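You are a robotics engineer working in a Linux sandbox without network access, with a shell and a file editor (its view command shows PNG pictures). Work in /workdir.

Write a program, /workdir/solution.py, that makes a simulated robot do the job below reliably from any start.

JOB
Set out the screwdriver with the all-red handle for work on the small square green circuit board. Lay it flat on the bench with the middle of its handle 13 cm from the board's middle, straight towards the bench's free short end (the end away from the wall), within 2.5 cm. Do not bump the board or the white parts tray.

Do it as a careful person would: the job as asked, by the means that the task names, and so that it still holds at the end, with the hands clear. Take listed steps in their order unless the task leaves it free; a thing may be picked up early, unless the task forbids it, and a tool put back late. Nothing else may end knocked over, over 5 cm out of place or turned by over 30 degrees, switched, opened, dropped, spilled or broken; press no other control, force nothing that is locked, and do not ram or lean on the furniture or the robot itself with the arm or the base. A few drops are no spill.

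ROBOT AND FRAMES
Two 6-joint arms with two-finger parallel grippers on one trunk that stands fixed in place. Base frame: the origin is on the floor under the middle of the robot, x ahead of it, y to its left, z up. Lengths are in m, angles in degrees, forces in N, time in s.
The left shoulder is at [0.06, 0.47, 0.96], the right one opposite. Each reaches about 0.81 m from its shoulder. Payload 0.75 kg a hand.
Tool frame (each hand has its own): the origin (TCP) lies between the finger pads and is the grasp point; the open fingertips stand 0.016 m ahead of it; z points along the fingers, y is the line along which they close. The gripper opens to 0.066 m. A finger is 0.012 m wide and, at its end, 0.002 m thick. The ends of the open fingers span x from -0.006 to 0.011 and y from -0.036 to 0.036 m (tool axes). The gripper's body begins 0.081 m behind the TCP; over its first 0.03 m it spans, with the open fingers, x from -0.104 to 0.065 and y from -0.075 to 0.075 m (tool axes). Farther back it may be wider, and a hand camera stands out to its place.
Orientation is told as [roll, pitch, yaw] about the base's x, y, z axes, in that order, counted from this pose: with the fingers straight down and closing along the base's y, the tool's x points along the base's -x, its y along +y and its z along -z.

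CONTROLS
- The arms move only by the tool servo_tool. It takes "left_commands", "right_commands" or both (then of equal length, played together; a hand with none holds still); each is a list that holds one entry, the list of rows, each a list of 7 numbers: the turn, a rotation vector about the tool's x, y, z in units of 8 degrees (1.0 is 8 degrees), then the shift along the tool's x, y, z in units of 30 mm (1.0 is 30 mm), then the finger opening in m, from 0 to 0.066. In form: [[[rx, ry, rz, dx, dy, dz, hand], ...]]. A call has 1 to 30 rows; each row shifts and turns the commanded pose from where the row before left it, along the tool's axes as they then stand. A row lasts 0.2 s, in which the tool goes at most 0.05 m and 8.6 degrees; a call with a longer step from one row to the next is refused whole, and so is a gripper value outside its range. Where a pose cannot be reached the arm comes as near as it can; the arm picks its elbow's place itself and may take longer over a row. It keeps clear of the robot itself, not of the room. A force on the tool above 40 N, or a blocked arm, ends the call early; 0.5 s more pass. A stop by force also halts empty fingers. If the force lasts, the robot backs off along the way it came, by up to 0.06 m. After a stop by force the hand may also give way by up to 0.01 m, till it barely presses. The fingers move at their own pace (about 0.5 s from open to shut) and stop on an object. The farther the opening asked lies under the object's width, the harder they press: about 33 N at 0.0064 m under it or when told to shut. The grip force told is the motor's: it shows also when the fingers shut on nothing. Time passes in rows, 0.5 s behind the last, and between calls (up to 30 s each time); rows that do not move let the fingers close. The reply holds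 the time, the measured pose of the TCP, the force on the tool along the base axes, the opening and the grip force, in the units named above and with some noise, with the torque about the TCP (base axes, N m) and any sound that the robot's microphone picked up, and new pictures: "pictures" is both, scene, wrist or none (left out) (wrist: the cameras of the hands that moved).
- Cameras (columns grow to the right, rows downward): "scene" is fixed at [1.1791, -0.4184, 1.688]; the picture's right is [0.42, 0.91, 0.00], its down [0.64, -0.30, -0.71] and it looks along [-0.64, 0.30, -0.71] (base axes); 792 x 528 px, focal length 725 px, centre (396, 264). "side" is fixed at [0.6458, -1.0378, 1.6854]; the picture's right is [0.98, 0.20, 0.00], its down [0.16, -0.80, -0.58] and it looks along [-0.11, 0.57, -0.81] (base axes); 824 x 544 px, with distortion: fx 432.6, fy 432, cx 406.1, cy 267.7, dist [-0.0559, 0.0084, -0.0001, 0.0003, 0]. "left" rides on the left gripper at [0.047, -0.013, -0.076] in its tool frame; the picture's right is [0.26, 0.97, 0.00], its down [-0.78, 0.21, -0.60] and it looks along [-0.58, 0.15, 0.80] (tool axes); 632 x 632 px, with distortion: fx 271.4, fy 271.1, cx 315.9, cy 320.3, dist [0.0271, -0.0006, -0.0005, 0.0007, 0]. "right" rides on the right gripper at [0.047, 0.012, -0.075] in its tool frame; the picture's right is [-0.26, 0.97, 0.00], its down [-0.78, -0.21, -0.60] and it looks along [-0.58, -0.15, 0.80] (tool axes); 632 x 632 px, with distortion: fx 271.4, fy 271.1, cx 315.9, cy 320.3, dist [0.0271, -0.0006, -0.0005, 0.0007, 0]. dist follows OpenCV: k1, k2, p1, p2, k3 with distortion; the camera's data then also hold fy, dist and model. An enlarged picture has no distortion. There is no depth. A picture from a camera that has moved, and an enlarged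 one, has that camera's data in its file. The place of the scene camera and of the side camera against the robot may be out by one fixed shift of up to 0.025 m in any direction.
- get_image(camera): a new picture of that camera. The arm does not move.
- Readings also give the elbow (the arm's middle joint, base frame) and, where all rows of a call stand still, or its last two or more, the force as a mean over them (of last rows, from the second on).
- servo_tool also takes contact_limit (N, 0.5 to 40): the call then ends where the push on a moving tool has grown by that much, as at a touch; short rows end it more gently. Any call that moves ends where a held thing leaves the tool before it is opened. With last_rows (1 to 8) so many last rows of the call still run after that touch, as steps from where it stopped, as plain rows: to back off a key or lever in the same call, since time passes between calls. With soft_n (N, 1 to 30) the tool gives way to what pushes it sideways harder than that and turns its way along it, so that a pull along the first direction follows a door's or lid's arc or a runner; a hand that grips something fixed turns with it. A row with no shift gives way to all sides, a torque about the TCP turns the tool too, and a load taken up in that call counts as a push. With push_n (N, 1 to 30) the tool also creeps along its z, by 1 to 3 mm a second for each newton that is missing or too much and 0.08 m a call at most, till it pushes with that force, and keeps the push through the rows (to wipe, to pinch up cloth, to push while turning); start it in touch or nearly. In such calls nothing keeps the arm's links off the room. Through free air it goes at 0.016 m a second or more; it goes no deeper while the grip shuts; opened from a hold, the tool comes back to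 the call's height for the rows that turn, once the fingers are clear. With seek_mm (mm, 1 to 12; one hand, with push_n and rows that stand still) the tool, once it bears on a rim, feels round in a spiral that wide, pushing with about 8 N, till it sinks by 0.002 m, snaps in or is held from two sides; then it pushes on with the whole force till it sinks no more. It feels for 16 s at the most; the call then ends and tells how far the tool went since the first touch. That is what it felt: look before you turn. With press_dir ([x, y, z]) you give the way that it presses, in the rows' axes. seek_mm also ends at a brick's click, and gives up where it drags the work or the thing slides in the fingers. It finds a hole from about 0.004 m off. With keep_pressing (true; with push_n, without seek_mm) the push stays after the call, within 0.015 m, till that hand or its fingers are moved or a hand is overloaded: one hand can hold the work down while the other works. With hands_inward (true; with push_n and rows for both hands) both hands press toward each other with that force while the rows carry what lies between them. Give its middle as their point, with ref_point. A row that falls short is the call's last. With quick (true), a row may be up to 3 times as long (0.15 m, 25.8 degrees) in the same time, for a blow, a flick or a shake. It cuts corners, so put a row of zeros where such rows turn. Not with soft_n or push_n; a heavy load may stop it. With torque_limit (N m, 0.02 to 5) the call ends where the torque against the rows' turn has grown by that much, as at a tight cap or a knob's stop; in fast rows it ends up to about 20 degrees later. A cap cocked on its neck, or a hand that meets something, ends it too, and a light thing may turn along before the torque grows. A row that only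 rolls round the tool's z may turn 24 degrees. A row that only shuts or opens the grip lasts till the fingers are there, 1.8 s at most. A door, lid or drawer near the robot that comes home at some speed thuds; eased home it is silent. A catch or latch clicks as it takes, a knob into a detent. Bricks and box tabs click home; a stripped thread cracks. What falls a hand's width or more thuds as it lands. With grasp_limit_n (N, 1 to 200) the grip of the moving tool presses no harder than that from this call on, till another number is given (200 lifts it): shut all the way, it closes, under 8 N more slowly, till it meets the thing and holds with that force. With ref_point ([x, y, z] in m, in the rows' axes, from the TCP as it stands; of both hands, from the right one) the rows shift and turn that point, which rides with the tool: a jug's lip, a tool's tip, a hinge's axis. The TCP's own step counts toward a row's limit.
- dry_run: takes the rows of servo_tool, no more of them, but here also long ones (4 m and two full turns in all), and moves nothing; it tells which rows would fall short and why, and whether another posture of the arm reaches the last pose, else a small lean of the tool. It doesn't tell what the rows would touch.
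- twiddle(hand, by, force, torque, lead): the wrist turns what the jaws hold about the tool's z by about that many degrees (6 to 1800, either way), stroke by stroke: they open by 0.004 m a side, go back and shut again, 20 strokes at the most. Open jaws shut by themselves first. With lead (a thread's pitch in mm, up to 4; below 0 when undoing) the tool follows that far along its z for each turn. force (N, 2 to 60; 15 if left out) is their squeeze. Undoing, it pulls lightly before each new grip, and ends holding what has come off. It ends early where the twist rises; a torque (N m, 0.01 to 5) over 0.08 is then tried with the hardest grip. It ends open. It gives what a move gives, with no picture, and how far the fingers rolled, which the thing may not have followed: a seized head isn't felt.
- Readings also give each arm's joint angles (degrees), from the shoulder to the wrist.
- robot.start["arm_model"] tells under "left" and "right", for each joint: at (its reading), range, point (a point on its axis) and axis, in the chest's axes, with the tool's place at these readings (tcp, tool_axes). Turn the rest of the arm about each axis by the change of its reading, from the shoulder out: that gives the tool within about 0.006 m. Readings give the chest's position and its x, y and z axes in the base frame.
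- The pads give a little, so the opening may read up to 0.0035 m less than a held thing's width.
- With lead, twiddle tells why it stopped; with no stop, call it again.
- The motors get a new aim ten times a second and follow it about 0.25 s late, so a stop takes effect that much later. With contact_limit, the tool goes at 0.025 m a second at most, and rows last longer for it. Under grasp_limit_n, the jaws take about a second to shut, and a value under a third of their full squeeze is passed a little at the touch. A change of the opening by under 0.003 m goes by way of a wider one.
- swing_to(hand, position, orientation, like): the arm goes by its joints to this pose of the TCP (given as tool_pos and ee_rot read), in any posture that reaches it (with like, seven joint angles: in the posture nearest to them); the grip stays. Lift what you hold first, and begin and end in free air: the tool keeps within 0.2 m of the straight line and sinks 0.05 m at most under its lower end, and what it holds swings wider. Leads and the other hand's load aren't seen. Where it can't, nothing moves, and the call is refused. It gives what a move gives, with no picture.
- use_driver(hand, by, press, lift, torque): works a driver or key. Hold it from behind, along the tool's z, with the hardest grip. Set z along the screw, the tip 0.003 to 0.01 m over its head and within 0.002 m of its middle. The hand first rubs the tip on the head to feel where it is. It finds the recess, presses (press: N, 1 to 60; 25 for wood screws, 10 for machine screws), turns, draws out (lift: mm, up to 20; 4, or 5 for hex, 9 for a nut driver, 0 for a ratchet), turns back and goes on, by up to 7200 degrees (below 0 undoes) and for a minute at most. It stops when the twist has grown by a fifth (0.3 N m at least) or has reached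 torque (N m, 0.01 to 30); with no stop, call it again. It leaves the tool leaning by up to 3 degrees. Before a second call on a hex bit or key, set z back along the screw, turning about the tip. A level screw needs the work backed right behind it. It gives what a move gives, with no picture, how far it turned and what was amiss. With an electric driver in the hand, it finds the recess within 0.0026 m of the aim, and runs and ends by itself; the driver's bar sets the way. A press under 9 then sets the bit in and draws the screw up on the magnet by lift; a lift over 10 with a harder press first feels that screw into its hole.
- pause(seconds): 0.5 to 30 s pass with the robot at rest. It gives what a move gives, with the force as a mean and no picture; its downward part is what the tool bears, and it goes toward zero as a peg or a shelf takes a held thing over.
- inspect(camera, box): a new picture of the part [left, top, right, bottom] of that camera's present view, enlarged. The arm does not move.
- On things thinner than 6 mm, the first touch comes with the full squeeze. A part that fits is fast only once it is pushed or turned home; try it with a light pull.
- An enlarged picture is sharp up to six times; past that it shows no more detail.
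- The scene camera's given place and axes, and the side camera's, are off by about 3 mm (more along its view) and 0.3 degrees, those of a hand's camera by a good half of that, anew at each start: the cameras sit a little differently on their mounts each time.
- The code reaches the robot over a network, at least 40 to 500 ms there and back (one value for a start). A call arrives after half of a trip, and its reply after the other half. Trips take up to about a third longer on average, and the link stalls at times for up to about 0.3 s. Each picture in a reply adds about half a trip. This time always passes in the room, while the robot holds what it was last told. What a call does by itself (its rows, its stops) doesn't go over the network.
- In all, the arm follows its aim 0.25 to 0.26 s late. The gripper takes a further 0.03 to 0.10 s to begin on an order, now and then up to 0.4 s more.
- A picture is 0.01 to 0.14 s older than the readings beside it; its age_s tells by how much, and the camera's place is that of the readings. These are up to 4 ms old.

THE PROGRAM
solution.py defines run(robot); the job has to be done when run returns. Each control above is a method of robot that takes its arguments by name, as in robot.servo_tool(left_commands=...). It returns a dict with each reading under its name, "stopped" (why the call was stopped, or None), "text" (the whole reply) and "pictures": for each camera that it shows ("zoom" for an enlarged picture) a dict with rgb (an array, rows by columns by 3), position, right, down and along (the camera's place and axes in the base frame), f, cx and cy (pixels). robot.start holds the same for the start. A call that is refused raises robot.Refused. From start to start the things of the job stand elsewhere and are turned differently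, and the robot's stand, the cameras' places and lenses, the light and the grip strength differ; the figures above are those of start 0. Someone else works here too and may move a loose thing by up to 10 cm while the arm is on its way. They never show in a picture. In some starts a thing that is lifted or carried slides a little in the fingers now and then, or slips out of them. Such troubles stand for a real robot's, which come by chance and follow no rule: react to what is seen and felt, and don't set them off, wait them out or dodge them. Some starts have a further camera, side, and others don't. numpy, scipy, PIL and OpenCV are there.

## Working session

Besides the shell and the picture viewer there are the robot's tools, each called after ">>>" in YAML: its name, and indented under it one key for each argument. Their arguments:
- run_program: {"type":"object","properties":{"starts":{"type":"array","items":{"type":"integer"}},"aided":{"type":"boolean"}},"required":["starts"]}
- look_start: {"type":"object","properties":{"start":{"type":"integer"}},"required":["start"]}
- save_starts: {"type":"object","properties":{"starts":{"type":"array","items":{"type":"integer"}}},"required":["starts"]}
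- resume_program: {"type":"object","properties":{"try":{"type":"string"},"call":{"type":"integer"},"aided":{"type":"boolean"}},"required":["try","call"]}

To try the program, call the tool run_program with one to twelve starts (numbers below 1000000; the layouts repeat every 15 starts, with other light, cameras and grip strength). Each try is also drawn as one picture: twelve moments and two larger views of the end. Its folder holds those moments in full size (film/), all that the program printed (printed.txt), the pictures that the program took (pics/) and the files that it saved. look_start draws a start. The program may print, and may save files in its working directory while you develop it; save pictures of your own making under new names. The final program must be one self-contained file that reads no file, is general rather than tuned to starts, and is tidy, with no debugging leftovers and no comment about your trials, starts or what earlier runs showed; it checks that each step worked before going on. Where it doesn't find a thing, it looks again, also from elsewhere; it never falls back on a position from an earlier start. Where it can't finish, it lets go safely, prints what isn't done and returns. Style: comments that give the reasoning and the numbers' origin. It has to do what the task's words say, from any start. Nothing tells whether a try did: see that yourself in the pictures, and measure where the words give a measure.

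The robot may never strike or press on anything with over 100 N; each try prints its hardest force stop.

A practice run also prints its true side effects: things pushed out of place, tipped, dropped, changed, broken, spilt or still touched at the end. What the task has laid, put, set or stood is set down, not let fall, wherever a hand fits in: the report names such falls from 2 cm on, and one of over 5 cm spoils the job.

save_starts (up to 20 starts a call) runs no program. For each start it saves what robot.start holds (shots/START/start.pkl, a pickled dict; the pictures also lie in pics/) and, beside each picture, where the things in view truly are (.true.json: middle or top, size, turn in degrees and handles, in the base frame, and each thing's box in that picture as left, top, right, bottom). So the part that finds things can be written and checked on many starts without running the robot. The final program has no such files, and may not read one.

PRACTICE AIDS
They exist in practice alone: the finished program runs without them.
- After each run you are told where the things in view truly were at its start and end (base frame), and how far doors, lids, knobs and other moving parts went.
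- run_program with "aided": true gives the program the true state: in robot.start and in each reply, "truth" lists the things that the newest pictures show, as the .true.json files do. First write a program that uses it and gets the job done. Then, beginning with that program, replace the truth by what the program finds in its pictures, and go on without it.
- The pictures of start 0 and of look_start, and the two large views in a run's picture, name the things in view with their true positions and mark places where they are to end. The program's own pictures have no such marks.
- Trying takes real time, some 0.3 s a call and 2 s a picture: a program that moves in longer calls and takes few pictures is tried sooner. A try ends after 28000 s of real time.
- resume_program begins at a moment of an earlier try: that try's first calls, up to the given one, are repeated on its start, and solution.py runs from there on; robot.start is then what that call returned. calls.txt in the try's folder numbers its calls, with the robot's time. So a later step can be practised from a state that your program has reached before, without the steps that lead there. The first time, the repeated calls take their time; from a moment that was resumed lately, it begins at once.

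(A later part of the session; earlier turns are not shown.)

>>> run_program:
  starts: [300,301,302,303,304,305,306,307,308,309,310,311]
  aided: false

```text
start 300: the program ran to its end; ended at 85 s after 42 calls; force stops 0; side effects: none; picture: runs/017_start300/film.png
truly, at the start (base frame, m): red screwdriver middle [0.586, 0.08, 0.792], turned -180.0 degrees; bare bench edge top [0.425, -0.33, 0.78], turned 90.0 degrees; power board middle [0.396, -0.219, 0.784], turned 90.0 degrees; white parts tray middle [0.728, -0.045, 0.797], turned 179.0 degrees; orange right-turning propeller middle [0.611, -0.292, 0.783], turned -134.0 degrees; orange left-turning propeller middle [0.626, -0.15, 0.783], turned -171.0 degrees; capacitor middle [0.621, -0.401, 0.79], turned -170.0 degrees; spare battery connector middle [0.663, -0.403, 0.784], turned 131.0 degrees; green left-turning propeller middle [0.715, -0.242, 0.783], turned 152.0 degrees; purple battery plug middle [0.689, -0.401, 0.784], turned 96.0 degrees; purple standoff middle [0.705, -0.404, 0.783], turned 90.0 degrees; battery lead middle [0.676, -0.461, 0.79]
truly, at the end (base frame, m): red screwdriver middle [0.372, -0.08, 0.792], turned 155.0 degrees; bare bench edge top [0.425, -0.33, 0.78], turned 90.0 degrees; power board middle [0.396, -0.219, 0.784], turned 90.0 degrees; white parts tray middle [0.728, -0.045, 0.797], turned 179.0 degrees
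truly, parts that move: beeper switch turns from -16 (shut) to 16 (open) degrees: -16 at the start, -16 to -16 on the way, -16 at the end; transmitter model wheel turns from 0 (shut) to 360 (open) degrees: -0 at the start, -0 to -0 on the way, -0 at the end
Done: the handle's middle lies 7 mm from the goal.

start 301: the program ran to its end; ended at 81 s after 42 calls; force stops 0; side effects: none; picture: runs/017_start301/film.png
truly, at the start (base frame, m): red screwdriver middle [0.643, -0.146, 0.792], turned -180.0 degrees; bare bench edge top [0.425, -0.43, 0.78], turned 90.0 degrees; power board middle [0.385, -0.178, 0.784], turned 90.0 degrees; white parts tray middle [0.715, -0.082, 0.797], turned -81.0 degrees; orange right-turning propeller middle [0.611, -0.392, 0.783], turned -134.0 degrees; orange left-turning propeller middle [0.626, -0.25, 0.783], turned -171.0 degrees; capacitor middle [0.621, -0.501, 0.79], turned -170.0 degrees; green left-turning propeller middle [0.715, -0.342, 0.783], turned 152.0 degrees; spare battery connector middle [0.663, -0.503, 0.784], turned 131.0 degrees; purple battery plug middle [0.689, -0.501, 0.784], turned 96.0 degrees; purple standoff middle [0.705, -0.504, 0.783], turned 90.0 degrees; battery lead middle [0.676, -0.561, 0.79]; battery lead middle [0.683, -0.561, 0.79]; arm switch middle [0.824, -0.33, 0.854], turned to -16.0 degrees (shut -16.0, open 16.0); beeper switch middle [0.818, -0.214, 0.854], turned to -16.0 degrees (shut -16.0, open 16.0); transmitter model wheel middle [0.828, -0.272, 0.847], turned to -0.0 degrees (shut 0.0, open 360.0)
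truly, at the end (base frame, m): red screwdriver middle [0.357, -0.031, 0.792], turned 150.0 degrees; bare bench edge top [0.425, -0.43, 0.78], turned 90.0 degrees; power board middle [0.385, -0.178, 0.784], turned 90.0 degrees; white parts tray middle [0.715, -0.082, 0.797], turned -81.0 degrees
truly, parts that move: arm switch turns from -16 (shut) to 16 (open) degrees: -16 at the start, -16 to -16 on the way, -16 at the end; beeper switch turns from -16 (shut) to 16 (open) degrees: -16 at the start, -16 to -16 on the way, -16 at the end; transmitter model wheel turns from 0 (shut) to 360 (open) degrees: -0 at the start, -0 to -0 on the way, -0 at the end; pitch stick turns from 0 (shut) to 24 (open) degrees: -0.1 at the start, -0.1 to -0.1 on the way, -0.1 at the end; roll stick turns from 0 (shut) to 22 (open) degrees: -0 at the start, -0 to -0 on the way, -0 at the end; transmitter select key slides from 0 (shut) to 1 (open) mm: -0 at the start, -0 to -0 on the way, -0 at the end; transmitter back key slides from 0 (shut) to 1 (open) mm: -0 at the start, -0 to -0 on the way, -0 at the end
Done: the handle's middle lies 1 mm from the goal.

start 302: the program ran to its end; ended at 89 s after 42 calls; force stops 0; side effects: none; picture: runs/017_start302/film.png
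truly, at the start (base frame, m): red screwdriver middle [0.638, 0.11, 0.792], turned -180.0 degrees; bare bench edge top [0.475, -0.28, 0.78], turned 90.0 degrees; power board middle [0.466, -0.226, 0.784], turned 90.0 degrees; white parts tray middle [0.78, 0.019, 0.797], turned 6.0 degrees; orange left-turning propeller middle [0.676, -0.1, 0.783], turned -171.0 degrees; orange right-turning propeller middle [0.661, -0.242, 0.783], turned -134.0 degrees
truly, at the end (base frame, m): red screwdriver middle [0.44, -0.084, 0.792], turned 149.0 degrees; bare bench edge top [0.475, -0.28, 0.78], turned 90.0 degrees; power board middle [0.466, -0.226, 0.784], turned 90.0 degrees; white parts tray middle [0.78, 0.019, 0.797], turned 6.0 degrees
truly, parts that move: beeper switch turns from -16 (shut) to 16 (open) degrees: -16 at the start, -16 to -16 on the way, -16 at the end; transmitter model wheel turns from 0 (shut) to 360 (open) degrees: -0 at the start, -0 to -0 on the way, -0 at the end; arm switch turns from -16 (shut) to 16 (open) degrees: -16 at the start, -16 to -16 on the way, -16 at the end
Done: the handle's middle lies 4 mm from the goal.

start 303: the program ran to its end; ended at 73 s after 39 calls; force stops 0; side effects: none; picture: runs/017_start303/film.png
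truly, at the start (base frame, m): red screwdriver middle [0.585, 0.114, 0.792], turned -180.0 degrees; bare bench edge top [0.425, -0.28, 0.78], turned 90.0 degrees; power board middle [0.375, -0.145, 0.784], turned 90.0 degrees; white parts tray middle [0.707, 0.017, 0.797], turned 70.0 degrees
truly, at the end (base frame, m): red screwdriver middle [0.355, 0.006, 0.792], turned 130.0 degrees; bare bench edge top [0.425, -0.28, 0.78], turned 90.0 degrees; power board middle [0.375, -0.145, 0.784], turned 90.0 degrees; white parts tray middle [0.707, 0.017, 0.797], turned 70.0 degrees
truly, parts that move: beeper switch turns from -16 (shut) to 16 (open) degrees: -16 at the start, -16 to -16 on the way, -16 at the end
Done: the handle's middle lies 3 mm from the goal.

start 304: the program ran to its end; ended at 70 s after 39 calls; force stops 0; side effects: none; picture: runs/017_start304/film.png
truly, at the start (base frame, m): red screwdriver middle [0.567, 0.099, 0.792], turned -180.0 degrees; bare bench edge top [0.425, -0.33, 0.78], turned 90.0 degrees; power board middle [0.422, -0.111, 0.784], turned 90.0 degrees; white parts tray middle [0.669, -0.016, 0.797], turned 105.0 degrees; orange left-turning propeller middle [0.626, -0.15, 0.783], turned -171.0 degrees; orange right-turning propeller middle [0.611, -0.292, 0.783], turned -134.0 degrees; capacitor middle [0.621, -0.401, 0.79], turned -170.0 degrees; green left-turning propeller middle [0.715, -0.242, 0.783], turned 152.0 degrees; spare battery connector middle [0.663, -0.403, 0.784], turned 131.0 degrees; purple battery plug middle [0.689, -0.401, 0.784], turned 96.0 degrees
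truly, at the end (base frame, m): red screwdriver middle [0.39, 0.018, 0.792], turned 175.0 degrees; bare bench edge top [0.425, -0.33, 0.78], turned 90.0 degrees; power board middle [0.422, -0.111, 0.784], turned 90.0 degrees; white parts tray middle [0.669, -0.016, 0.797], turned 105.0 degrees
truly, parts that move: beeper switch turns from -16 (shut) to 16 (open) degrees: -16 at the start, -16 to -16 on the way, -16 at the end
Done: the handle's middle lies 3 mm from the goal.

start 305: the program ran to its end; ended at 76 s after 41 calls; force stops 0; side effects: none; picture: runs/017_start305/film.png
truly, at the start (base frame, m): red screwdriver middle [0.551, -0.032, 0.792], turned -180.0 degrees; bare bench edge top [0.425, -0.38, 0.78], turned 90.0 degrees; power board middle [0.41, -0.323, 0.784], turned 90.0 degrees; white parts tray middle [0.708, -0.041, 0.797], turned -57.0 degrees; orange right-turning propeller middle [0.611, -0.342, 0.783], turned -134.0 degrees; orange left-turning propeller middle [0.626, -0.2, 0.783], turned -171.0 degrees; capacitor middle [0.621, -0.451, 0.79], turned -170.0 degrees
truly, at the end (base frame, m): red screwdriver middle [0.383, -0.191, 0.792], turned -179.0 degrees; bare bench edge top [0.425, -0.38, 0.78], turned 90.0 degrees; power board middle [0.41, -0.323, 0.784], turned 90.0 degrees; white parts tray middle [0.708, -0.041, 0.797], turned -57.0 degrees
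truly, parts that move: beeper switch turns from -16 (shut) to 16 (open) degrees: -16 at the start, -16 to -16 on the way, -16 at the end; transmitter model wheel turns from 0 (shut) to 360 (open) degrees: -0 at the start, -0 to -0 on the way, -0 at the end; pitch stick turns from 0 (shut) to 24 (open) degrees: -0.1 at the start, -0.1 to -0.1 on the way, -0.1 at the end; roll stick turns from 0 (shut) to 22 (open) degrees: -0 at the start, -0 to -0 on the way, -0 at the end; transmitter select key slides from 0 (shut) to 1 (open) mm: -0 at the start, -0 to -0 on the way, -0 at the end; arm switch turns from -16 (shut) to 16 (open) degrees: -16 at the start, -16 to -16 on the way, -16 at the end
Done: the handle's middle lies 6 mm from the goal.

start 306: the program ran to its end; ended at 80 s after 40 calls; force stops 0; side effects: none; picture: runs/017_start306/film.png
truly, at the start (base frame, m): red screwdriver middle [0.554, 0.154, 0.792], turned -180.0 degrees; bare bench edge top [0.425, -0.28, 0.78], turned 90.0 degrees; power board middle [0.417, -0.216, 0.784], turned 90.0 degrees; white parts tray middle [0.728, 0.042, 0.797], turned -9.0 degrees
truly, at the end (base frame, m): red screwdriver middle [0.398, -0.069, 0.792], turned 124.0 degrees; bare bench edge top [0.425, -0.28, 0.78], turned 90.0 degrees; power board middle [0.417, -0.216, 0.784], turned 90.0 degrees; white parts tray middle [0.728, 0.042, 0.797], turned -9.0 degrees
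truly, parts that move: beeper switch turns from -16 (shut) to 16 (open) degrees: -16 at the start, -16 to -16 on the way, -16 at the end; transmitter model wheel turns from 0 (shut) to 360 (open) degrees: -0 at the start, -0 to -0 on the way, -0 at the end; arm switch turns from -16 (shut) to 16 (open) degrees: -16 at the start, -16 to -16 on the way, -16 at the end
Done: the handle's middle lies 9 mm from the goal.

start 307: the program ran to its end; ended at 76 s after 38 calls; force stops 0; side effects: none; picture: runs/017_start307/film.png
truly, at the start (base frame, m): red screwdriver middle [0.602, 0.075, 0.792], turned -180.0 degrees; bare bench edge top [0.475, -0.38, 0.78], turned 90.0 degrees; power board middle [0.442, -0.227, 0.784], turned 90.0 degrees; white parts tray middle [0.769, -0.016, 0.797], turned -8.0 degrees; orange left-turning propeller middle [0.676, -0.2, 0.783], turned -171.0 degrees; orange right-turning propeller middle [0.661, -0.342, 0.783], turned -134.0 degrees; capacitor middle [0.671, -0.451, 0.79], turned -170.0 degrees
truly, at the end (base frame, m): red screwdriver middle [0.424, -0.08, 0.792], turned 142.0 degrees; bare bench edge top [0.475, -0.38, 0.78], turned 90.0 degrees; power board middle [0.442, -0.227, 0.784], turned 90.0 degrees; white parts tray middle [0.769, -0.016, 0.797], turned -8.0 degrees
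truly, parts that move: beeper switch turns from -16 (shut) to 16 (open) degrees: -16 at the start, -16 to -16 on the way, -16 at the end
Done: the handle's middle lies 8 mm from the goal.

start 308: the program ran to its end; ended at 96 s after 47 calls; force stops 0; side effects: none; picture: runs/017_start308/film.png
truly, at the start (base frame, m): red screwdriver middle [0.61, 0.074, 0.792], turned -180.0 degrees; bare bench edge top [0.475, -0.33, 0.78], turned 90.0 degrees; power board middle [0.489, -0.124, 0.784], turned 90.0 degrees; white parts tray middle [0.786, -0.001, 0.797], turned 180.0 degrees; orange left-turning propeller middle [0.676, -0.15, 0.783], turned -171.0 degrees; orange right-turning propeller middle [0.661, -0.292, 0.783], turned -134.0 degrees
truly, at the end (base frame, m): red screwdriver middle [0.457, 0.003, 0.792], turned -178.0 degrees; bare bench edge top [0.475, -0.33, 0.78], turned 90.0 degrees; power board middle [0.489, -0.124, 0.784], turned 90.0 degrees; white parts tray middle [0.786, -0.001, 0.797], turned 180.0 degrees
truly, parts that move: beeper switch turns from -16 (shut) to 16 (open) degrees: -16 at the start, -16 to -16 on the way, -16 at the end; transmitter model wheel turns from 0 (shut) to 360 (open) degrees: -0 at the start, -0 to -0 on the way, -0 at the end; pitch stick turns from 0 (shut) to 24 (open) degrees: -0.1 at the start, -0.1 to -0.1 on the way, -0.1 at the end
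Done: the handle's middle lies 1 mm from the goal.

start 309: the program ran to its end; ended at 77 s after 42 calls; force stops 0; side effects: none; picture: runs/017_start309/film.png
truly, at the start (base frame, m): red screwdriver middle [0.581, -0.039, 0.792], turned -180.0 degrees; bare bench edge top [0.425, -0.38, 0.78], turned 90.0 degrees; power board middle [0.431, -0.098, 0.784], turned 90.0 degrees; white parts tray middle [0.694, 0.038, 0.797], turned 174.0 degrees; orange left-turning propeller middle [0.626, -0.2, 0.783], turned -171.0 degrees; orange right-turning propeller middle [0.611, -0.342, 0.783], turned -134.0 degrees
truly, at the end (base frame, m): red screwdriver middle [0.403, 0.038, 0.792], turned 176.0 degrees; bare bench edge top [0.425, -0.38, 0.78], turned 90.0 degrees; power board middle [0.431, -0.098, 0.784], turned 90.0 degrees; white parts tray middle [0.694, 0.038, 0.797], turned 174.0 degrees
truly, parts that move: beeper switch turns from -16 (shut) to 16 (open) degrees: -16 at the start, -16 to -16 on the way, -16 at the end; transmitter model wheel turns from 0 (shut) to 360 (open) degrees: -0 at the start, -0 to -0 on the way, -0 at the end; pitch stick turns from 0 (shut) to 24 (open) degrees: -0.1 at the start, -0.1 to -0.1 on the way, -0.1 at the end; roll stick turns from 0 (shut) to 22 (open) degrees: -0 at the start, -0 to -0 on the way, -0 at the end; arm switch turns from -16 (shut) to 16 (open) degrees: -16 at the start, -16 to -16 on the way, -16 at the end
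Done: the handle's middle lies 5 mm from the goal.

start 310: the program ran to its end; ended at 81 s after 42 calls; force stops 0; side effects: none; picture: runs/017_start310/film.png
truly, at the start (base frame, m): red screwdriver middle [0.639, 0.111, 0.792], turned -180.0 degrees; bare bench edge top [0.425, -0.23, 0.78], turned 90.0 degrees; power board middle [0.398, -0.176, 0.784], turned 90.0 degrees; white parts tray middle [0.776, 0.074, 0.797], turned 92.0 degrees; orange right-turning propeller middle [0.611, -0.192, 0.783], turned -134.0 degrees; orange left-turning propeller middle [0.626, -0.05, 0.783], turned -171.0 degrees; capacitor middle [0.621, -0.301, 0.79], turned -170.0 degrees
truly, at the end (base frame, m): red screwdriver middle [0.367, -0.041, 0.792], turned 164.0 degrees; bare bench edge top [0.425, -0.23, 0.78], turned 90.0 degrees; power board middle [0.398, -0.176, 0.784], turned 90.0 degrees; white parts tray middle [0.776, 0.074, 0.797], turned 92.0 degrees
truly, parts that move: beeper switch turns from -16 (shut) to 16 (open) degrees: -16 at the start, -16 to -16 on the way, -16 at the end; pitch stick turns from 0 (shut) to 24 (open) degrees: -0.1 at the start, -0.1 to -0.1 on the way, -0.1 at the end; transmitter model wheel turns from 0 (shut) to 360 (open) degrees: -0 at the start, -0 to -0 on the way, -0 at the end; roll stick turns from 0 (shut) to 22 (open) degrees: -0 at the start, -0 to -0 on the way, -0 at the end
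Done: the handle's middle lies 3 mm from the goal.

start 311: the program ran to its end; ended at 86 s after 45 calls; force stops 0; side effects: none; picture: runs/017_start311/film.png
truly, at the start (base frame, m): red screwdriver middle [0.553, -0.037, 0.792], turned -180.0 degrees; bare bench edge top [0.425, -0.33, 0.78], turned 90.0 degrees; power board middle [0.412, -0.093, 0.784], turned 90.0 degrees; white parts tray middle [0.676, 0.048, 0.797], turned -40.0 degrees; orange left-turning propeller middle [0.626, -0.15, 0.783], turned -171.0 degrees; orange right-turning propeller middle [0.611, -0.292, 0.783], turned -134.0 degrees
truly, at the end (base frame, m): red screwdriver middle [0.38, 0.035, 0.792], turned -177.0 degrees; bare bench edge top [0.425, -0.33, 0.78], turned 90.0 degrees; power board middle [0.412, -0.093, 0.784], turned 90.0 degrees; white parts tray middle [0.676, 0.048, 0.797], turned -40.0 degrees
truly, parts that move: beeper switch turns from -16 (shut) to 16 (open) degrees: -16 at the start, -16 to -16 on the way, -16 at the end; transmitter model wheel turns from 0 (shut) to 360 (open) degrees: -0 at the start, -0 to -0 on the way, -0 at the end; pitch stick turns from 0 (shut) to 24 (open) degrees: -0.1 at the start, -0.1 to -0.1 on the way, -0.1 at the end; roll stick turns from 0 (shut) to 22 (open) degrees: -0 at the start, -0 to -0 on the way, -0 at the end; transmitter select key slides from 0 (shut) to 1 (open) mm: -0 at the start, -0 to -0 on the way, -0 at the end; arm switch turns from -16 (shut) to 16 (open) degrees: -16 at the start, -16 to -16 on the way, -16 at the end; transmitter back key slides from 0 (shut) to 1 (open) mm: -0 at the start, -0 to -0 on the way, -0 at the end
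Done: the handle's middle lies 2 mm from the goal.
```

```bash
cd /workdir; ls runs/017_start300 runs/017_start300/film | head -40; cat > fin.py <<'E'
import sys,numpy as np
# rows: start sx sy yaw bx by
for l in sys.stdin:
    s,x,y,a,bx,by=map(float,l.split())
    h=np.array([x,y])-.0295*np.array([np.cos(np.radians(a)),np.sin(np.radians(a))])
    print(int(s),'miss %.1f mm'%(1000*np.linalg.norm(h-[bx,by+.13])), end='; ')
E
python fin.py <<'E'
300 .372 -.08 155 .396 -.219
301 .357 -.031 150 .385 -.178
302 .44 -.084 149 .466 -.226
303 .355 .006 130 .375 -.145
304 .39 .018 175 .422 -.111
305 .383 -.191 -179 .41 -.323
306 .398 -.069 124 .417 -.216
307 .424 -.08 142 .442 -.227
308 .457 .003 -178 .489 -.124
309 .403 .038 176 .431 -.098
310 .367 -.041 164 .398 -.176
311 .38 .035 -177 .412 -.093
E
echo; cat runs/017_start3*/printed.txt
```

```text
runs/017_start300:
calls.txt
film
film.png
pics
printed.txt
solution.py

runs/017_start300/film:
00_0s.png
01_7s.png
02_12s.png
03_22s.png
04_32s.png
05_38s.png
06_47s.png
07_54s.png
08_61s.png
09_73s.png
10_79s.png
11_85s.png
300 miss 4.4 mm; 301 miss 3.3 mm; 302 miss 3.3 mm; 303 miss 1.9 mm; 304 miss 4.4 mm; 305 miss 3.5 mm; 306 miss 7.9 mm; 307 miss 5.4 mm; 308 miss 3.2 mm; 309 miss 4.2 mm; 310 miss 4.1 mm; 311 miss 2.6 mm; 
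Done: the handle's middle lies 7 mm from the goal.
Done: the handle's middle lies 1 mm from the goal.
Done: the handle's middle lies 4 mm from the goal.
Done: the handle's middle lies 3 mm from the goal.
Done: the handle's middle lies 3 mm from the goal.
Done: the handle's middle lies 6 mm from the goal.
Done: the handle's middle lies 9 mm from the goal.
Done: the handle's middle lies 8 mm from the goal.
Done: the handle's middle lies 1 mm from the goal.
Done: the handle's middle lies 5 mm from the goal.
Done: the handle's middle lies 3 mm from the goal.
Done: the handle's middle lies 2 mm from the goal.
```

View /workdir/runs/017_start301/film.png

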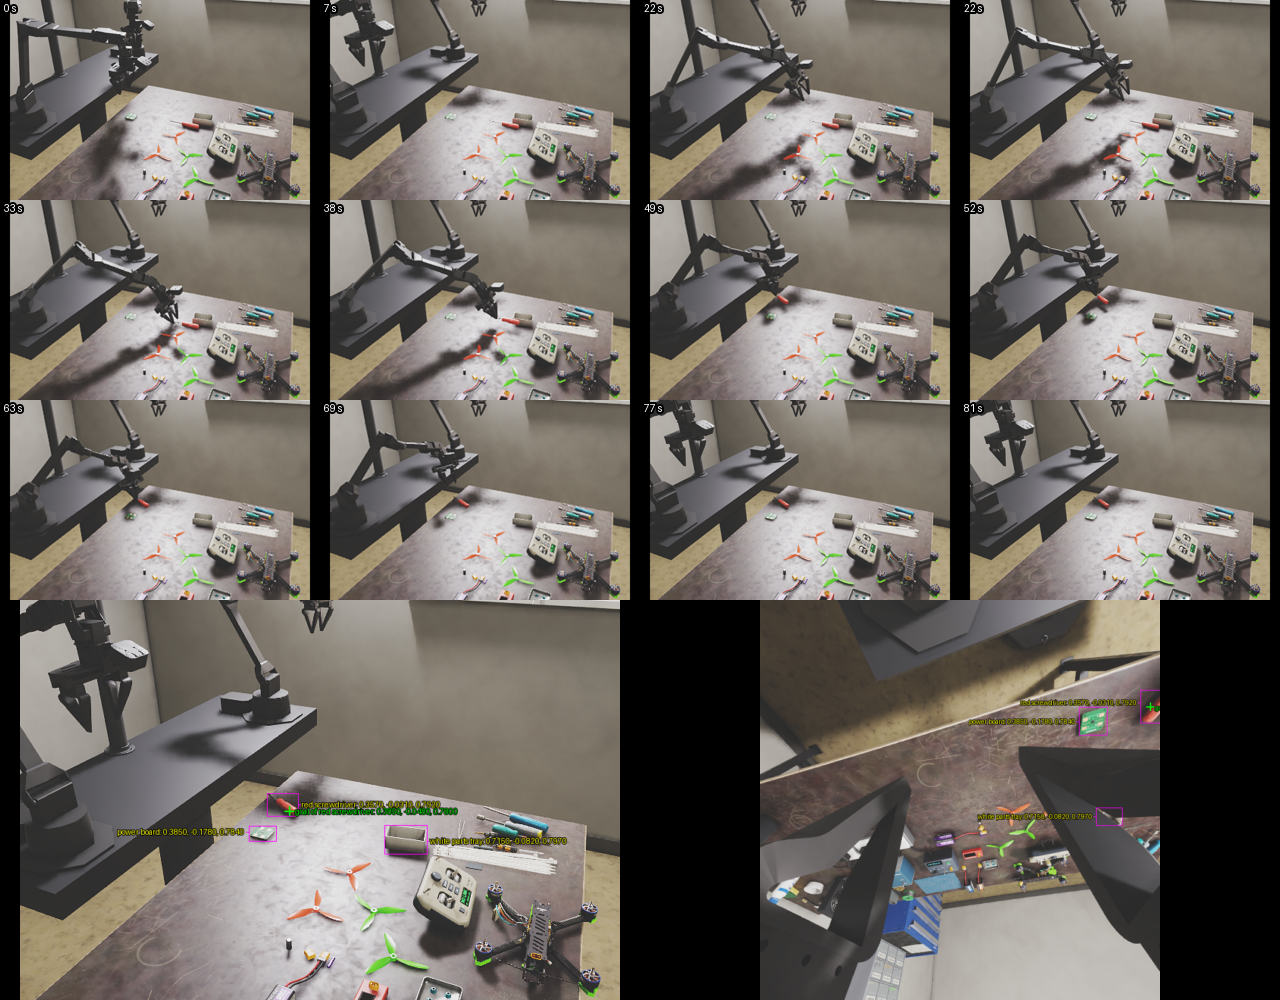

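>>> run_program:
  starts: [312,313,314,4516,7022,12345,23456,34567,45678,56789,67891,78912]
  aided: false

```text
start 312: the program ran to its end; ended at 101 s after 53 calls; force stops 0; side effects: none; picture: runs/018_start312/film.png
truly, at the start (base frame, m): red screwdriver middle [0.646, 0.157, 0.792], turned -180.0 degrees; bare bench edge top [0.425, -0.13, 0.78], turned 90.0 degrees; power board middle [0.421, -0.052, 0.784], turned 90.0 degrees; white parts tray middle [0.719, 0.297, 0.797], turned -162.0 degrees; orange left-turning propeller middle [0.626, 0.05, 0.783], turned -171.0 degrees; orange right-turning propeller middle [0.611, -0.092, 0.783], turned -134.0 degrees; capacitor middle [0.621, -0.201, 0.79], turned -170.0 degrees
truly, at the end (base frame, m): red screwdriver middle [0.389, 0.087, 0.792], turned 161.0 degrees; bare bench edge top [0.425, -0.13, 0.78], turned 90.0 degrees; power board middle [0.421, -0.052, 0.784], turned 90.0 degrees; white parts tray middle [0.719, 0.297, 0.797], turned -162.0 degrees
truly, parts that move: beeper switch turns from -16 (shut) to 16 (open) degrees: -16 at the start, -16 to -16 on the way, -16 at the end; transmitter model wheel turns from 0 (shut) to 360 (open) degrees: -0 at the start, -0 to -0 on the way, -0 at the end; pitch stick turns from 0 (shut) to 24 (open) degrees: -0.1 at the start, -0.1 to -0.1 on the way, -0.1 at the end; roll stick turns from 0 (shut) to 22 (open) degrees: -0 at the start, -0 to -0 on the way, -0 at the end; transmitter select key slides from 0 (shut) to 1 (open) mm: -0 at the start, -0 to -0 on the way, -0 at the end; transmitter back key slides from 0 (shut) to 1 (open) mm: -0 at the start, -0 to -0 on the way, -0 at the end; transmitter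 cal key slides from 0 (shut) to 1 (open) mm: -0 at the start, -0 to -0 on the way, -0 at the end
Setback: the screwdriver is no longer in front of the fingers.
Done: the handle's middle lies 2 mm from the goal.

start 313: the program ran to its end; ended at 135 s after 59 calls; force stops 0; side effects: none; picture: runs/018_start313/film.png
truly, at the start (base frame, m): red screwdriver middle [0.583, 0.055, 0.792], turned -180.0 degrees; bare bench edge top [0.475, -0.38, 0.78], turned 90.0 degrees; power board middle [0.5, -0.157, 0.784], turned 90.0 degrees; white parts tray middle [0.732, -0.041, 0.797], turned 83.0 degrees; orange left-turning propeller middle [0.676, -0.2, 0.783], turned -171.0 degrees
truly, at the end (base frame, m): red screwdriver middle [0.468, -0.02, 0.792], turned 162.0 degrees; bare bench edge top [0.475, -0.38, 0.78], turned 90.0 degrees; power board middle [0.5, -0.157, 0.784], turned 90.0 degrees; white parts tray middle [0.732, -0.041, 0.797], turned 83.0 degrees
truly, parts that move: transmitter model wheel turns from 0 (shut) to 360 (open) degrees: -0 at the start, -0 to -0 on the way, -0 at the end; pitch stick turns from 0 (shut) to 24 (open) degrees: -0.1 at the start, -0.1 to -0.1 on the way, -0.1 at the end; roll stick turns from 0 (shut) to 22 (open) degrees: -0 at the start, -0 to -0 on the way, -0 at the end
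Setback: the screwdriver is no longer in front of the fingers.
Done: the handle's middle lies 0 mm from the goal.

start 314: the program ran to its end; ended at 74 s after 40 calls; force stops 0; side effects: none; picture: runs/018_start314/film.png
truly, at the start (base frame, m): red screwdriver middle [0.536, 0.018, 0.792], turned -180.0 degrees; bare bench edge top [0.425, -0.33, 0.78], turned 90.0 degrees; power board middle [0.391, -0.18, 0.784], turned 90.0 degrees; white parts tray middle [0.7, 0.002, 0.797], turned -74.0 degrees; orange right-turning propeller middle [0.611, -0.292, 0.783], turned -134.0 degrees; orange left-turning propeller middle [0.626, -0.15, 0.783], turned -171.0 degrees; capacitor middle [0.621, -0.401, 0.79], turned -170.0 degrees; green left-turning propeller middle [0.715, -0.241, 0.783], turned 152.0 degrees; spare battery connector middle [0.663, -0.403, 0.784], turned 131.0 degrees
truly, at the end (base frame, m): red screwdriver middle [0.369, -0.035, 0.792], turned 139.0 degrees; bare bench edge top [0.425, -0.33, 0.78], turned 90.0 degrees; power board middle [0.391, -0.18, 0.784], turned 90.0 degrees; white parts tray middle [0.7, 0.002, 0.797], turned -74.0 degrees
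truly, parts that move: beeper switch turns from -16 (shut) to 16 (open) degrees: -16 at the start, -16 to -16 on the way, -16 at the end; transmitter model wheel turns from 0 (shut) to 360 (open) degrees: -0 at the start, -0 to -0 on the way, -0 at the end; pitch stick turns from 0 (shut) to 24 (open) degrees: -0.1 at the start, -0.1 to -0.1 on the way, -0.1 at the end; roll stick turns from 0 (shut) to 22 (open) degrees: -0 at the start, -0 to -0 on the way, -0 at the end
Done: the handle's middle lies 5 mm from the goal.

start 4516: the program ran to its end; ended at 113 s after 60 calls; force stops 0; side effects: none; picture: runs/018_start4516/film.png
truly, at the start (base frame, m): red screwdriver middle [0.644, -0.146, 0.792], turned -180.0 degrees; bare bench edge top [0.425, -0.43, 0.78], turned 90.0 degrees; power board middle [0.385, -0.178, 0.784], turned 90.0 degrees; white parts tray middle [0.715, -0.082, 0.797], turned -81.0 degrees; orange left-turning propeller middle [0.626, -0.25, 0.783], turned -171.0 degrees; orange right-turning propeller middle [0.611, -0.392, 0.783], turned -134.0 degrees
truly, at the end (base frame, m): red screwdriver middle [0.362, -0.028, 0.792], turned 139.0 degrees; bare bench edge top [0.425, -0.43, 0.78], turned 90.0 degrees; power board middle [0.385, -0.178, 0.784], turned 90.0 degrees; white parts tray middle [0.715, -0.082, 0.797], turned -81.0 degrees
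truly, parts that move: beeper switch turns from -16 (shut) to 16 (open) degrees: -16 at the start, -16 to -16 on the way, -16 at the end; transmitter model wheel turns from 0 (shut) to 360 (open) degrees: -0 at the start, -0 to -0 on the way, -0 at the end; pitch stick turns from 0 (shut) to 24 (open) degrees: -0.1 at the start, -0.1 to -0.1 on the way, -0.1 at the end; roll stick turns from 0 (shut) to 22 (open) degrees: -0 at the start, -0 to -0 on the way, -0 at the end; transmitter select key slides from 0 (shut) to 1 (open) mm: -0 at the start, -0 to -0 on the way, -0 at the end; arm switch turns from -16 (shut) to 16 (open) degrees: -16 at the start, -16 to -16 on the way, -16 at the end; transmitter back key slides from 0 (shut) to 1 (open) mm: -0 at the start, -0 to -0 on the way, -0 at the end; transmitter cal key slides from 0 (shut) to 1 (open) mm: -0 at the start, -0 to -0 on the way, -0 at the end
Setback: the screwdriver is no longer in front of the fingers.
Done: the handle's middle lies 2 mm from the goal.

start 7022: the program ran to its end; ended at 94 s after 43 calls; force stops 0; side effects: none; picture: runs/018_start7022/film.png
truly, at the start (base frame, m): red screwdriver middle [0.638, 0.11, 0.792], turned -180.0 degrees; bare bench edge top [0.475, -0.28, 0.78], turned 90.0 degrees; power board middle [0.466, -0.226, 0.784], turned 90.0 degrees; white parts tray middle [0.78, 0.019, 0.797], turned 6.0 degrees; orange right-turning propeller middle [0.661, -0.242, 0.783], turned -134.0 degrees; orange left-turning propeller middle [0.676, -0.1, 0.783], turned -171.0 degrees
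truly, at the end (base frame, m): red screwdriver middle [0.443, -0.077, 0.792], turned 139.0 degrees; bare bench edge top [0.475, -0.28, 0.78], turned 90.0 degrees; power board middle [0.466, -0.226, 0.784], turned 90.0 degrees; white parts tray middle [0.78, 0.019, 0.797], turned 6.0 degrees
truly, parts that move: beeper switch turns from -16 (shut) to 16 (open) degrees: -16 at the start, -16 to -16 on the way, -16 at the end; transmitter model wheel turns from 0 (shut) to 360 (open) degrees: -0 at the start, -0 to -0 on the way, -0 at the end; transmitter select key slides from 0 (shut) to 1 (open) mm: -0 at the start, -0 to -0 on the way, -0 at the end
Done: the handle's middle lies 0 mm from the goal.

start 12345: the program ran to its end; ended at 89 s after 51 calls; force stops 0; side effects: none; picture: runs/018_start12345/film.png
truly, at the start (base frame, m): red screwdriver middle [0.586, 0.08, 0.792], turned -180.0 degrees; bare bench edge top [0.425, -0.33, 0.78], turned 90.0 degrees; power board middle [0.396, -0.219, 0.784], turned 90.0 degrees; white parts tray middle [0.728, -0.045, 0.797], turned 179.0 degrees; orange left-turning propeller middle [0.626, -0.15, 0.783], turned -171.0 degrees; orange right-turning propeller middle [0.611, -0.292, 0.783], turned -134.0 degrees
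truly, at the end (base frame, m): red screwdriver middle [0.373, -0.08, 0.792], turned 155.0 degrees; bare bench edge top [0.425, -0.33, 0.78], turned 90.0 degrees; power board middle [0.396, -0.219, 0.784], turned 90.0 degrees; white parts tray middle [0.728, -0.045, 0.797], turned 179.0 degrees
truly, parts that move: beeper switch turns from -16 (shut) to 16 (open) degrees: -16 at the start, -16 to -16 on the way, -16 at the end; transmitter model wheel turns from 0 (shut) to 360 (open) degrees: -0 at the start, -0 to -0 on the way, -0 at the end; arm switch turns from -16 (shut) to 16 (open) degrees: -16 at the start, -16 to -16 on the way, -16 at the end
Done: the handle's middle lies 8 mm from the goal.

start 23456: the program ran to its end; ended at 130 s after 61 calls; force stops 0; side effects: none; picture: runs/018_start23456/film.png
truly, at the start (base frame, m): red screwdriver middle [0.553, -0.037, 0.792], turned -180.0 degrees; bare bench edge top [0.425, -0.33, 0.78], turned 90.0 degrees; power board middle [0.412, -0.093, 0.784], turned 90.0 degrees; white parts tray middle [0.676, 0.048, 0.797], turned -40.0 degrees; orange left-turning propeller middle [0.626, -0.15, 0.783], turned -171.0 degrees; orange right-turning propeller middle [0.611, -0.292, 0.783], turned -134.0 degrees
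truly, at the end (base frame, m): red screwdriver middle [0.378, 0.035, 0.792], turned -178.0 degrees; bare bench edge top [0.425, -0.33, 0.78], turned 90.0 degrees; power board middle [0.412, -0.093, 0.784], turned 90.0 degrees; white parts tray middle [0.676, 0.048, 0.797], turned -40.0 degrees
truly, parts that move: beeper switch turns from -16 (shut) to 16 (open) degrees: -16 at the start, -16 to -16 on the way, -16 at the end; transmitter model wheel turns from 0 (shut) to 360 (open) degrees: -0 at the start, -0 to -0 on the way, -0 at the end; pitch stick turns from 0 (shut) to 24 (open) degrees: -0.1 at the start, -0.1 to -0.1 on the way, -0.1 at the end; roll stick turns from 0 (shut) to 22 (open) degrees: -0 at the start, -0 to -0 on the way, -0 at the end; transmitter select key slides from 0 (shut) to 1 (open) mm: -0 at the start, -0 to -0 on the way, -0 at the end; arm switch turns from -16 (shut) to 16 (open) degrees: -16 at the start, -16 to -16 on the way, -16 at the end; transmitter back key slides from 0 (shut) to 1 (open) mm: -0 at the start, -0 to -0 on the way, -0 at the end; transmitter cal key slides from 0 (shut) to 1 (open) mm: -0 at the start, -0 to -0 on the way, -0 at the end
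Setback: stopped in row 6 (right hand): the held thing left the tool; the commanded pose is now the measured one.
Done: the handle's middle lies 2 mm from the goal.

start 34567: the program ran to its end; ended at 87 s after 51 calls; force stops 0; side effects: none; picture: runs/018_start34567/film.png
truly, at the start (base frame, m): red screwdriver middle [0.602, 0.075, 0.792], turned -180.0 degrees; bare bench edge top [0.475, -0.38, 0.78], turned 90.0 degrees; power board middle [0.442, -0.227, 0.784], turned 90.0 degrees; white parts tray middle [0.769, -0.016, 0.797], turned -8.0 degrees; orange left-turning propeller middle [0.676, -0.2, 0.783], turned -171.0 degrees
truly, at the end (base frame, m): red screwdriver middle [0.42, -0.081, 0.792], turned 143.0 degrees; bare bench edge top [0.475, -0.38, 0.78], turned 90.0 degrees; power board middle [0.442, -0.227, 0.784], turned 90.0 degrees; white parts tray middle [0.769, -0.016, 0.797], turned -8.0 degrees
truly, parts that move: beeper switch turns from -16 (shut) to 16 (open) degrees: -16 at the start, -16 to -16 on the way, -16 at the end
Done: the handle's middle lies 3 mm from the goal.

start 45678: the program ran to its end; ended at 74 s after 39 calls; force stops 0; side effects: none; picture: runs/018_start45678/film.png
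truly, at the start (base frame, m): red screwdriver middle [0.585, 0.114, 0.792], turned -180.0 degrees; bare bench edge top [0.425, -0.28, 0.78], turned 90.0 degrees; power board middle [0.375, -0.145, 0.784], turned 90.0 degrees; white parts tray middle [0.707, 0.017, 0.797], turned 70.0 degrees; orange left-turning propeller middle [0.626, -0.1, 0.783], turned -171.0 degrees; orange right-turning propeller middle [0.611, -0.242, 0.783], turned -134.0 degrees; capacitor middle [0.621, -0.351, 0.79], turned -170.0 degrees
truly, at the end (base frame, m): red screwdriver middle [0.37, 0.013, 0.792], turned 108.0 degrees; bare bench edge top [0.425, -0.28, 0.78], turned 90.0 degrees; power board middle [0.375, -0.145, 0.784], turned 90.0 degrees; white parts tray middle [0.707, 0.017, 0.797], turned 70.0 degrees
truly, parts that move: beeper switch turns from -16 (shut) to 16 (open) degrees: -16 at the start, -16 to -16 on the way, -16 at the end
Done: the handle's middle lies 5 mm from the goal.

start 56789: the program ran to its end; ended at 183 s after 75 calls; force stops 0; side effects: none; picture: runs/018_start56789/film.png
truly, at the start (base frame, m): red screwdriver middle [0.536, 0.018, 0.792], turned -180.0 degrees; bare bench edge top [0.425, -0.33, 0.78], turned 90.0 degrees; power board middle [0.391, -0.18, 0.784], turned 90.0 degrees; white parts tray middle [0.7, 0.002, 0.797], turned -74.0 degrees
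truly, at the end (base frame, m): red screwdriver middle [0.366, -0.032, 0.792], turned 144.0 degrees; bare bench edge top [0.425, -0.33, 0.78], turned 90.0 degrees; power board middle [0.391, -0.18, 0.784], turned 90.0 degrees; white parts tray middle [0.7, 0.002, 0.797], turned -74.0 degrees
truly, parts that move: beeper switch turns from -16 (shut) to 16 (open) degrees: -16 at the start, -16 to -16 on the way, -16 at the end; transmitter model wheel turns from 0 (shut) to 360 (open) degrees: -0 at the start, -0 to -0 on the way, -0 at the end; pitch stick turns from 0 (shut) to 24 (open) degrees: -0.1 at the start, -0.1 to -0.1 on the way, -0.1 at the end; roll stick turns from 0 (shut) to 22 (open) degrees: -0 at the start, -0 to -0 on the way, -0 at the end; transmitter select key slides from 0 (shut) to 1 (open) mm: -0 at the start, -0 to -0 on the way, -0 at the end; arm switch turns from -16 (shut) to 16 (open) degrees: -16 at the start, -16 to -16 on the way, -16 at the end
Setback: the screwdriver is not where it was seen.
Setback: stopped in row 12 (left hand): the held thing left the tool; the commanded pose is now the measured one.
Done: the handle's middle lies 1 mm from the goal.

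start 67891: the program ran to its end; ended at 115 s after 60 calls; force stops 0; side effects: none; picture: runs/018_start67891/film.png
truly, at the start (base frame, m): red screwdriver middle [0.643, -0.146, 0.792], turned -180.0 degrees; bare bench edge top [0.425, -0.43, 0.78], turned 90.0 degrees; power board middle [0.385, -0.178, 0.784], turned 90.0 degrees; white parts tray middle [0.715, -0.082, 0.797], turned -81.0 degrees; orange right-turning propeller middle [0.611, -0.392, 0.783], turned -134.0 degrees; orange left-turning propeller middle [0.626, -0.25, 0.783], turned -171.0 degrees; capacitor middle [0.621, -0.501, 0.79], turned -170.0 degrees
truly, at the end (base frame, m): red screwdriver middle [0.362, -0.025, 0.792], turned 140.0 degrees; bare bench edge top [0.425, -0.43, 0.78], turned 90.0 degrees; power board middle [0.385, -0.178, 0.784], turned 90.0 degrees; white parts tray middle [0.715, -0.082, 0.797], turned -81.0 degrees
truly, parts that move: beeper switch turns from -16 (shut) to 16 (open) degrees: -16 at the start, -16 to -16 on the way, -16 at the end; transmitter model wheel turns from 0 (shut) to 360 (open) degrees: -0 at the start, -0 to -0 on the way, -0 at the end; pitch stick turns from 0 (shut) to 24 (open) degrees: -0.1 at the start, -0.1 to -0.1 on the way, -0.1 at the end; roll stick turns from 0 (shut) to 22 (open) degrees: -0 at the start, -0 to -0 on the way, -0 at the end; transmitter select key slides from 0 (shut) to 1 (open) mm: -0 at the start, -0 to -0 on the way, -0 at the end; arm switch turns from -16 (shut) to 16 (open) degrees: -16 at the start, -16 to -16 on the way, -16 at the end; transmitter back key slides from 0 (shut) to 1 (open) mm: -0 at the start, -0 to -0 on the way, -0 at the end; transmitter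 cal key slides from 0 (shut) to 1 (open) mm: -0 at the start, -0 to -0 on the way, -0 at the end
Setback: the screwdriver is no longer in front of the fingers.
Done: the handle's middle lies 4 mm from the goal.

start 78912: the program ran to its end; ended at 80 s after 51 calls; force stops 0; side effects: none; picture: runs/018_start78912/film.png
truly, at the start (base frame, m): red screwdriver middle [0.646, 0.157, 0.792], turned -180.0 degrees; bare bench edge top [0.425, -0.13, 0.78], turned 90.0 degrees; power board middle [0.421, -0.052, 0.784], turned 90.0 degrees; white parts tray middle [0.719, 0.297, 0.797], turned -162.0 degrees; orange left-turning propeller middle [0.626, 0.05, 0.783], turned -171.0 degrees; orange right-turning propeller middle [0.611, -0.092, 0.783], turned -134.0 degrees
truly, at the end (base frame, m): red screwdriver middle [0.39, 0.076, 0.792], turned -178.0 degrees; bare bench edge top [0.425, -0.13, 0.78], turned 90.0 degrees; power board middle [0.421, -0.052, 0.784], turned 90.0 degrees; white parts tray middle [0.719, 0.297, 0.797], turned -162.0 degrees
truly, parts that move: beeper switch turns from -16 (shut) to 16 (open) degrees: -16 at the start, -16 to -16 on the way, -16 at the end; transmitter model wheel turns from 0 (shut) to 360 (open) degrees: -0 at the start, -0 to -0 on the way, -0 at the end; pitch stick turns from 0 (shut) to 24 (open) degrees: -0.1 at the start, -0.1 to -0.1 on the way, -0.1 at the end; roll stick turns from 0 (shut) to 22 (open) degrees: -0 at the start, -0 to -0 on the way, -0 at the end; transmitter select key slides from 0 (shut) to 1 (open) mm: -0 at the start, -0 to -0 on the way, -0 at the end; transmitter back key slides from 0 (shut) to 1 (open) mm: -0 at the start, -0 to -0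 on the way, -0 at the end; arm switch turns from -16 (shut) to 16 (open) degrees: -16 at the start, -16 to -16 on the way, -16 at the end
Done: the handle's middle lies 2 mm from the goal.
```

```bash
cd /workdir; python fin.py <<'E'
312 .389 .087 161 .421 -.052
313 .468 -.02 162 .5 -.157
314 .369 -.035 139 .391 -.18
4516 .362 -.028 139 .385 -.178
7022 .443 -.077 139 .466 -.226
12345 .373 -.08 155 .396 -.219
23456 .378 .035 -178 .412 -.093
34567 .42 -.081 143 .442 -.227
45678 .37 .013 108 .375 -.145
56789 .366 -.032 144 .391 -.18
67891 .362 -.025 140 .385 -.178
78912 .39 .076 -178 .421 -.052
E
echo; cut -c1-110 runs/018_start12345/calls.txt | head -24; for s in 312 313 4516 67891 56789 23456; do echo $s; ls runs/018_start$s/pics | grep png | tr '\n' ' '; echo; done
```

```text
312 miss 4.2 mm; 313 miss 4.5 mm; 314 miss 4.4 mm; 4516 miss 1.0 mm; 7022 miss 0.8 mm; 12345 miss 5.1 mm; 23456 miss 4.6 mm; 34567 miss 2.3 mm; 45678 miss 4.1 mm; 56789 miss 1.3 mm; 67891 miss 4.1 mm; 78912 miss 1.8 mm; 
1 3.3 s servo_tool
2 6.7 s servo_tool
3 6.8 s get_image
4 7.5 s inspect
5 11.9 s inspect
6 13.8 s inspect
7 15.6 s inspect
8 17.1 s inspect
9 19.1 s inspect
10 21.0 s inspect
11 22.5 s inspect
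12 23.5 s get_image
13 24.2 s inspect
14 27.4 s inspect
15 36.5 s servo_tool
16 36.5 s get_image
17 37.4 s inspect
18 37.8 s get_image
19 40.3 s servo_tool
20 41.7 s servo_tool
21 43.1 s servo_tool
22 43.2 s get_image
23 46.2 s servo_tool
24 46.3 s get_image
312
000_left.png 000_right.png 000_scene.png 000_side.png 004_scene.png 005_zoom.png 006_zoom.png 009_scene.png 010_zoom.png 011_left.png 015_left.png 020_scene.png 021_zoom.png 022_zoom.png 025_scene.png 026_zoom.png 027_left.png 031_left.png 033_left.png 036_left.png 041_left.png 042_scene.png 043_zoom.png 046_left.png 047_scene.png 048_zoom.png 063_scene.png 064_zoom.png 065_zoom.png 
313
000_left.png 000_right.png 000_scene.png 000_side.png 004_scene.png 005_zoom.png 006_zoom.png 012_scene.png 013_zoom.png 014_left.png 017_left.png 023_scene.png 024_zoom.png 025_zoom.png 029_scene.png 030_zoom.png 031_left.png 036_left.png 041_left.png 044_left.png 050_left.png 051_scene.png 052_zoom.png 055_left.png 056_scene.png 057_zoom.png 072_scene.png 073_zoom.png 074_zoom.png 
4516
000_left.png 000_right.png 000_scene.png 000_side.png 004_scene.png 005_zoom.png 006_zoom.png 009_scene.png 010_zoom.png 011_right.png 015_right.png 017_right.png 023_scene.png 024_zoom.png 025_zoom.png 028_scene.png 029_zoom.png 030_right.png 034_right.png 036_right.png 039_right.png 044_right.png 045_scene.png 046_zoom.png 049_right.png 050_scene.png 051_zoom.png 052_zoom.png 053_zoom.png 054_zoom.png 055_side.png 056_zoom.png 072_scene.png 073_zoom.png 074_zoom.png 
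67891
000_left.png 000_right.png 000_scene.png 000_side.png 004_scene.png 005_zoom.png 006_zoom.png 009_scene.png 010_zoom.png 011_right.png 016_right.png 022_scene.png 023_zoom.png 024_zoom.png 027_scene.png 028_zoom.png 029_right.png 033_right.png 035_right.png 038_right.png 043_right.png 044_scene.png 045_zoom.png 046_zoom.png 047_zoom.png 048_zoom.png 049_side.png 050_zoom.png 053_right.png 054_scene.png 055_zoom.png 072_scene.png 073_zoom.png 074_zoom.png 
56789
000_left.png 000_right.png 000_scene.png 000_side.png 004_scene.png 005_zoom.png 006_zoom.png 010_scene.png 011_zoom.png 012_left.png 015_side.png 016_zoom.png 017_zoom.png 021_side.png 022_zoom.png 023_left.png 028_left.png 031_left.png 033_left.png 038_left.png 039_side.png 041_zoom.png 048_scene.png 049_zoom.png 050_zoom.png 055_scene.png 056_zoom.png 057_right.png 059_right.png 062_right.png 064_right.png 069_right.png 070_scene.png 071_zoom.png 073_right.png 074_scene.png 075_zoom.png 089_scene.png 090_zoom.png 091_zoom.png 
23456
000_left.png 000_right.png 000_scene.png 000_side.png 004_scene.png 005_zoom.png 006_zoom.png 010_scene.png 011_zoom.png 012_right.png 016_right.png 019_right.png 021_right.png 031_scene.png 032_zoom.png 033_zoom.png 037_scene.png 038_zoom.png 039_right.png 043_right.png 045_right.png 048_right.png 053_right.png 054_scene.png 055_zoom.png 058_right.png 059_scene.png 060_zoom.png 075_scene.png 076_zoom.png 077_zoom.png 
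```

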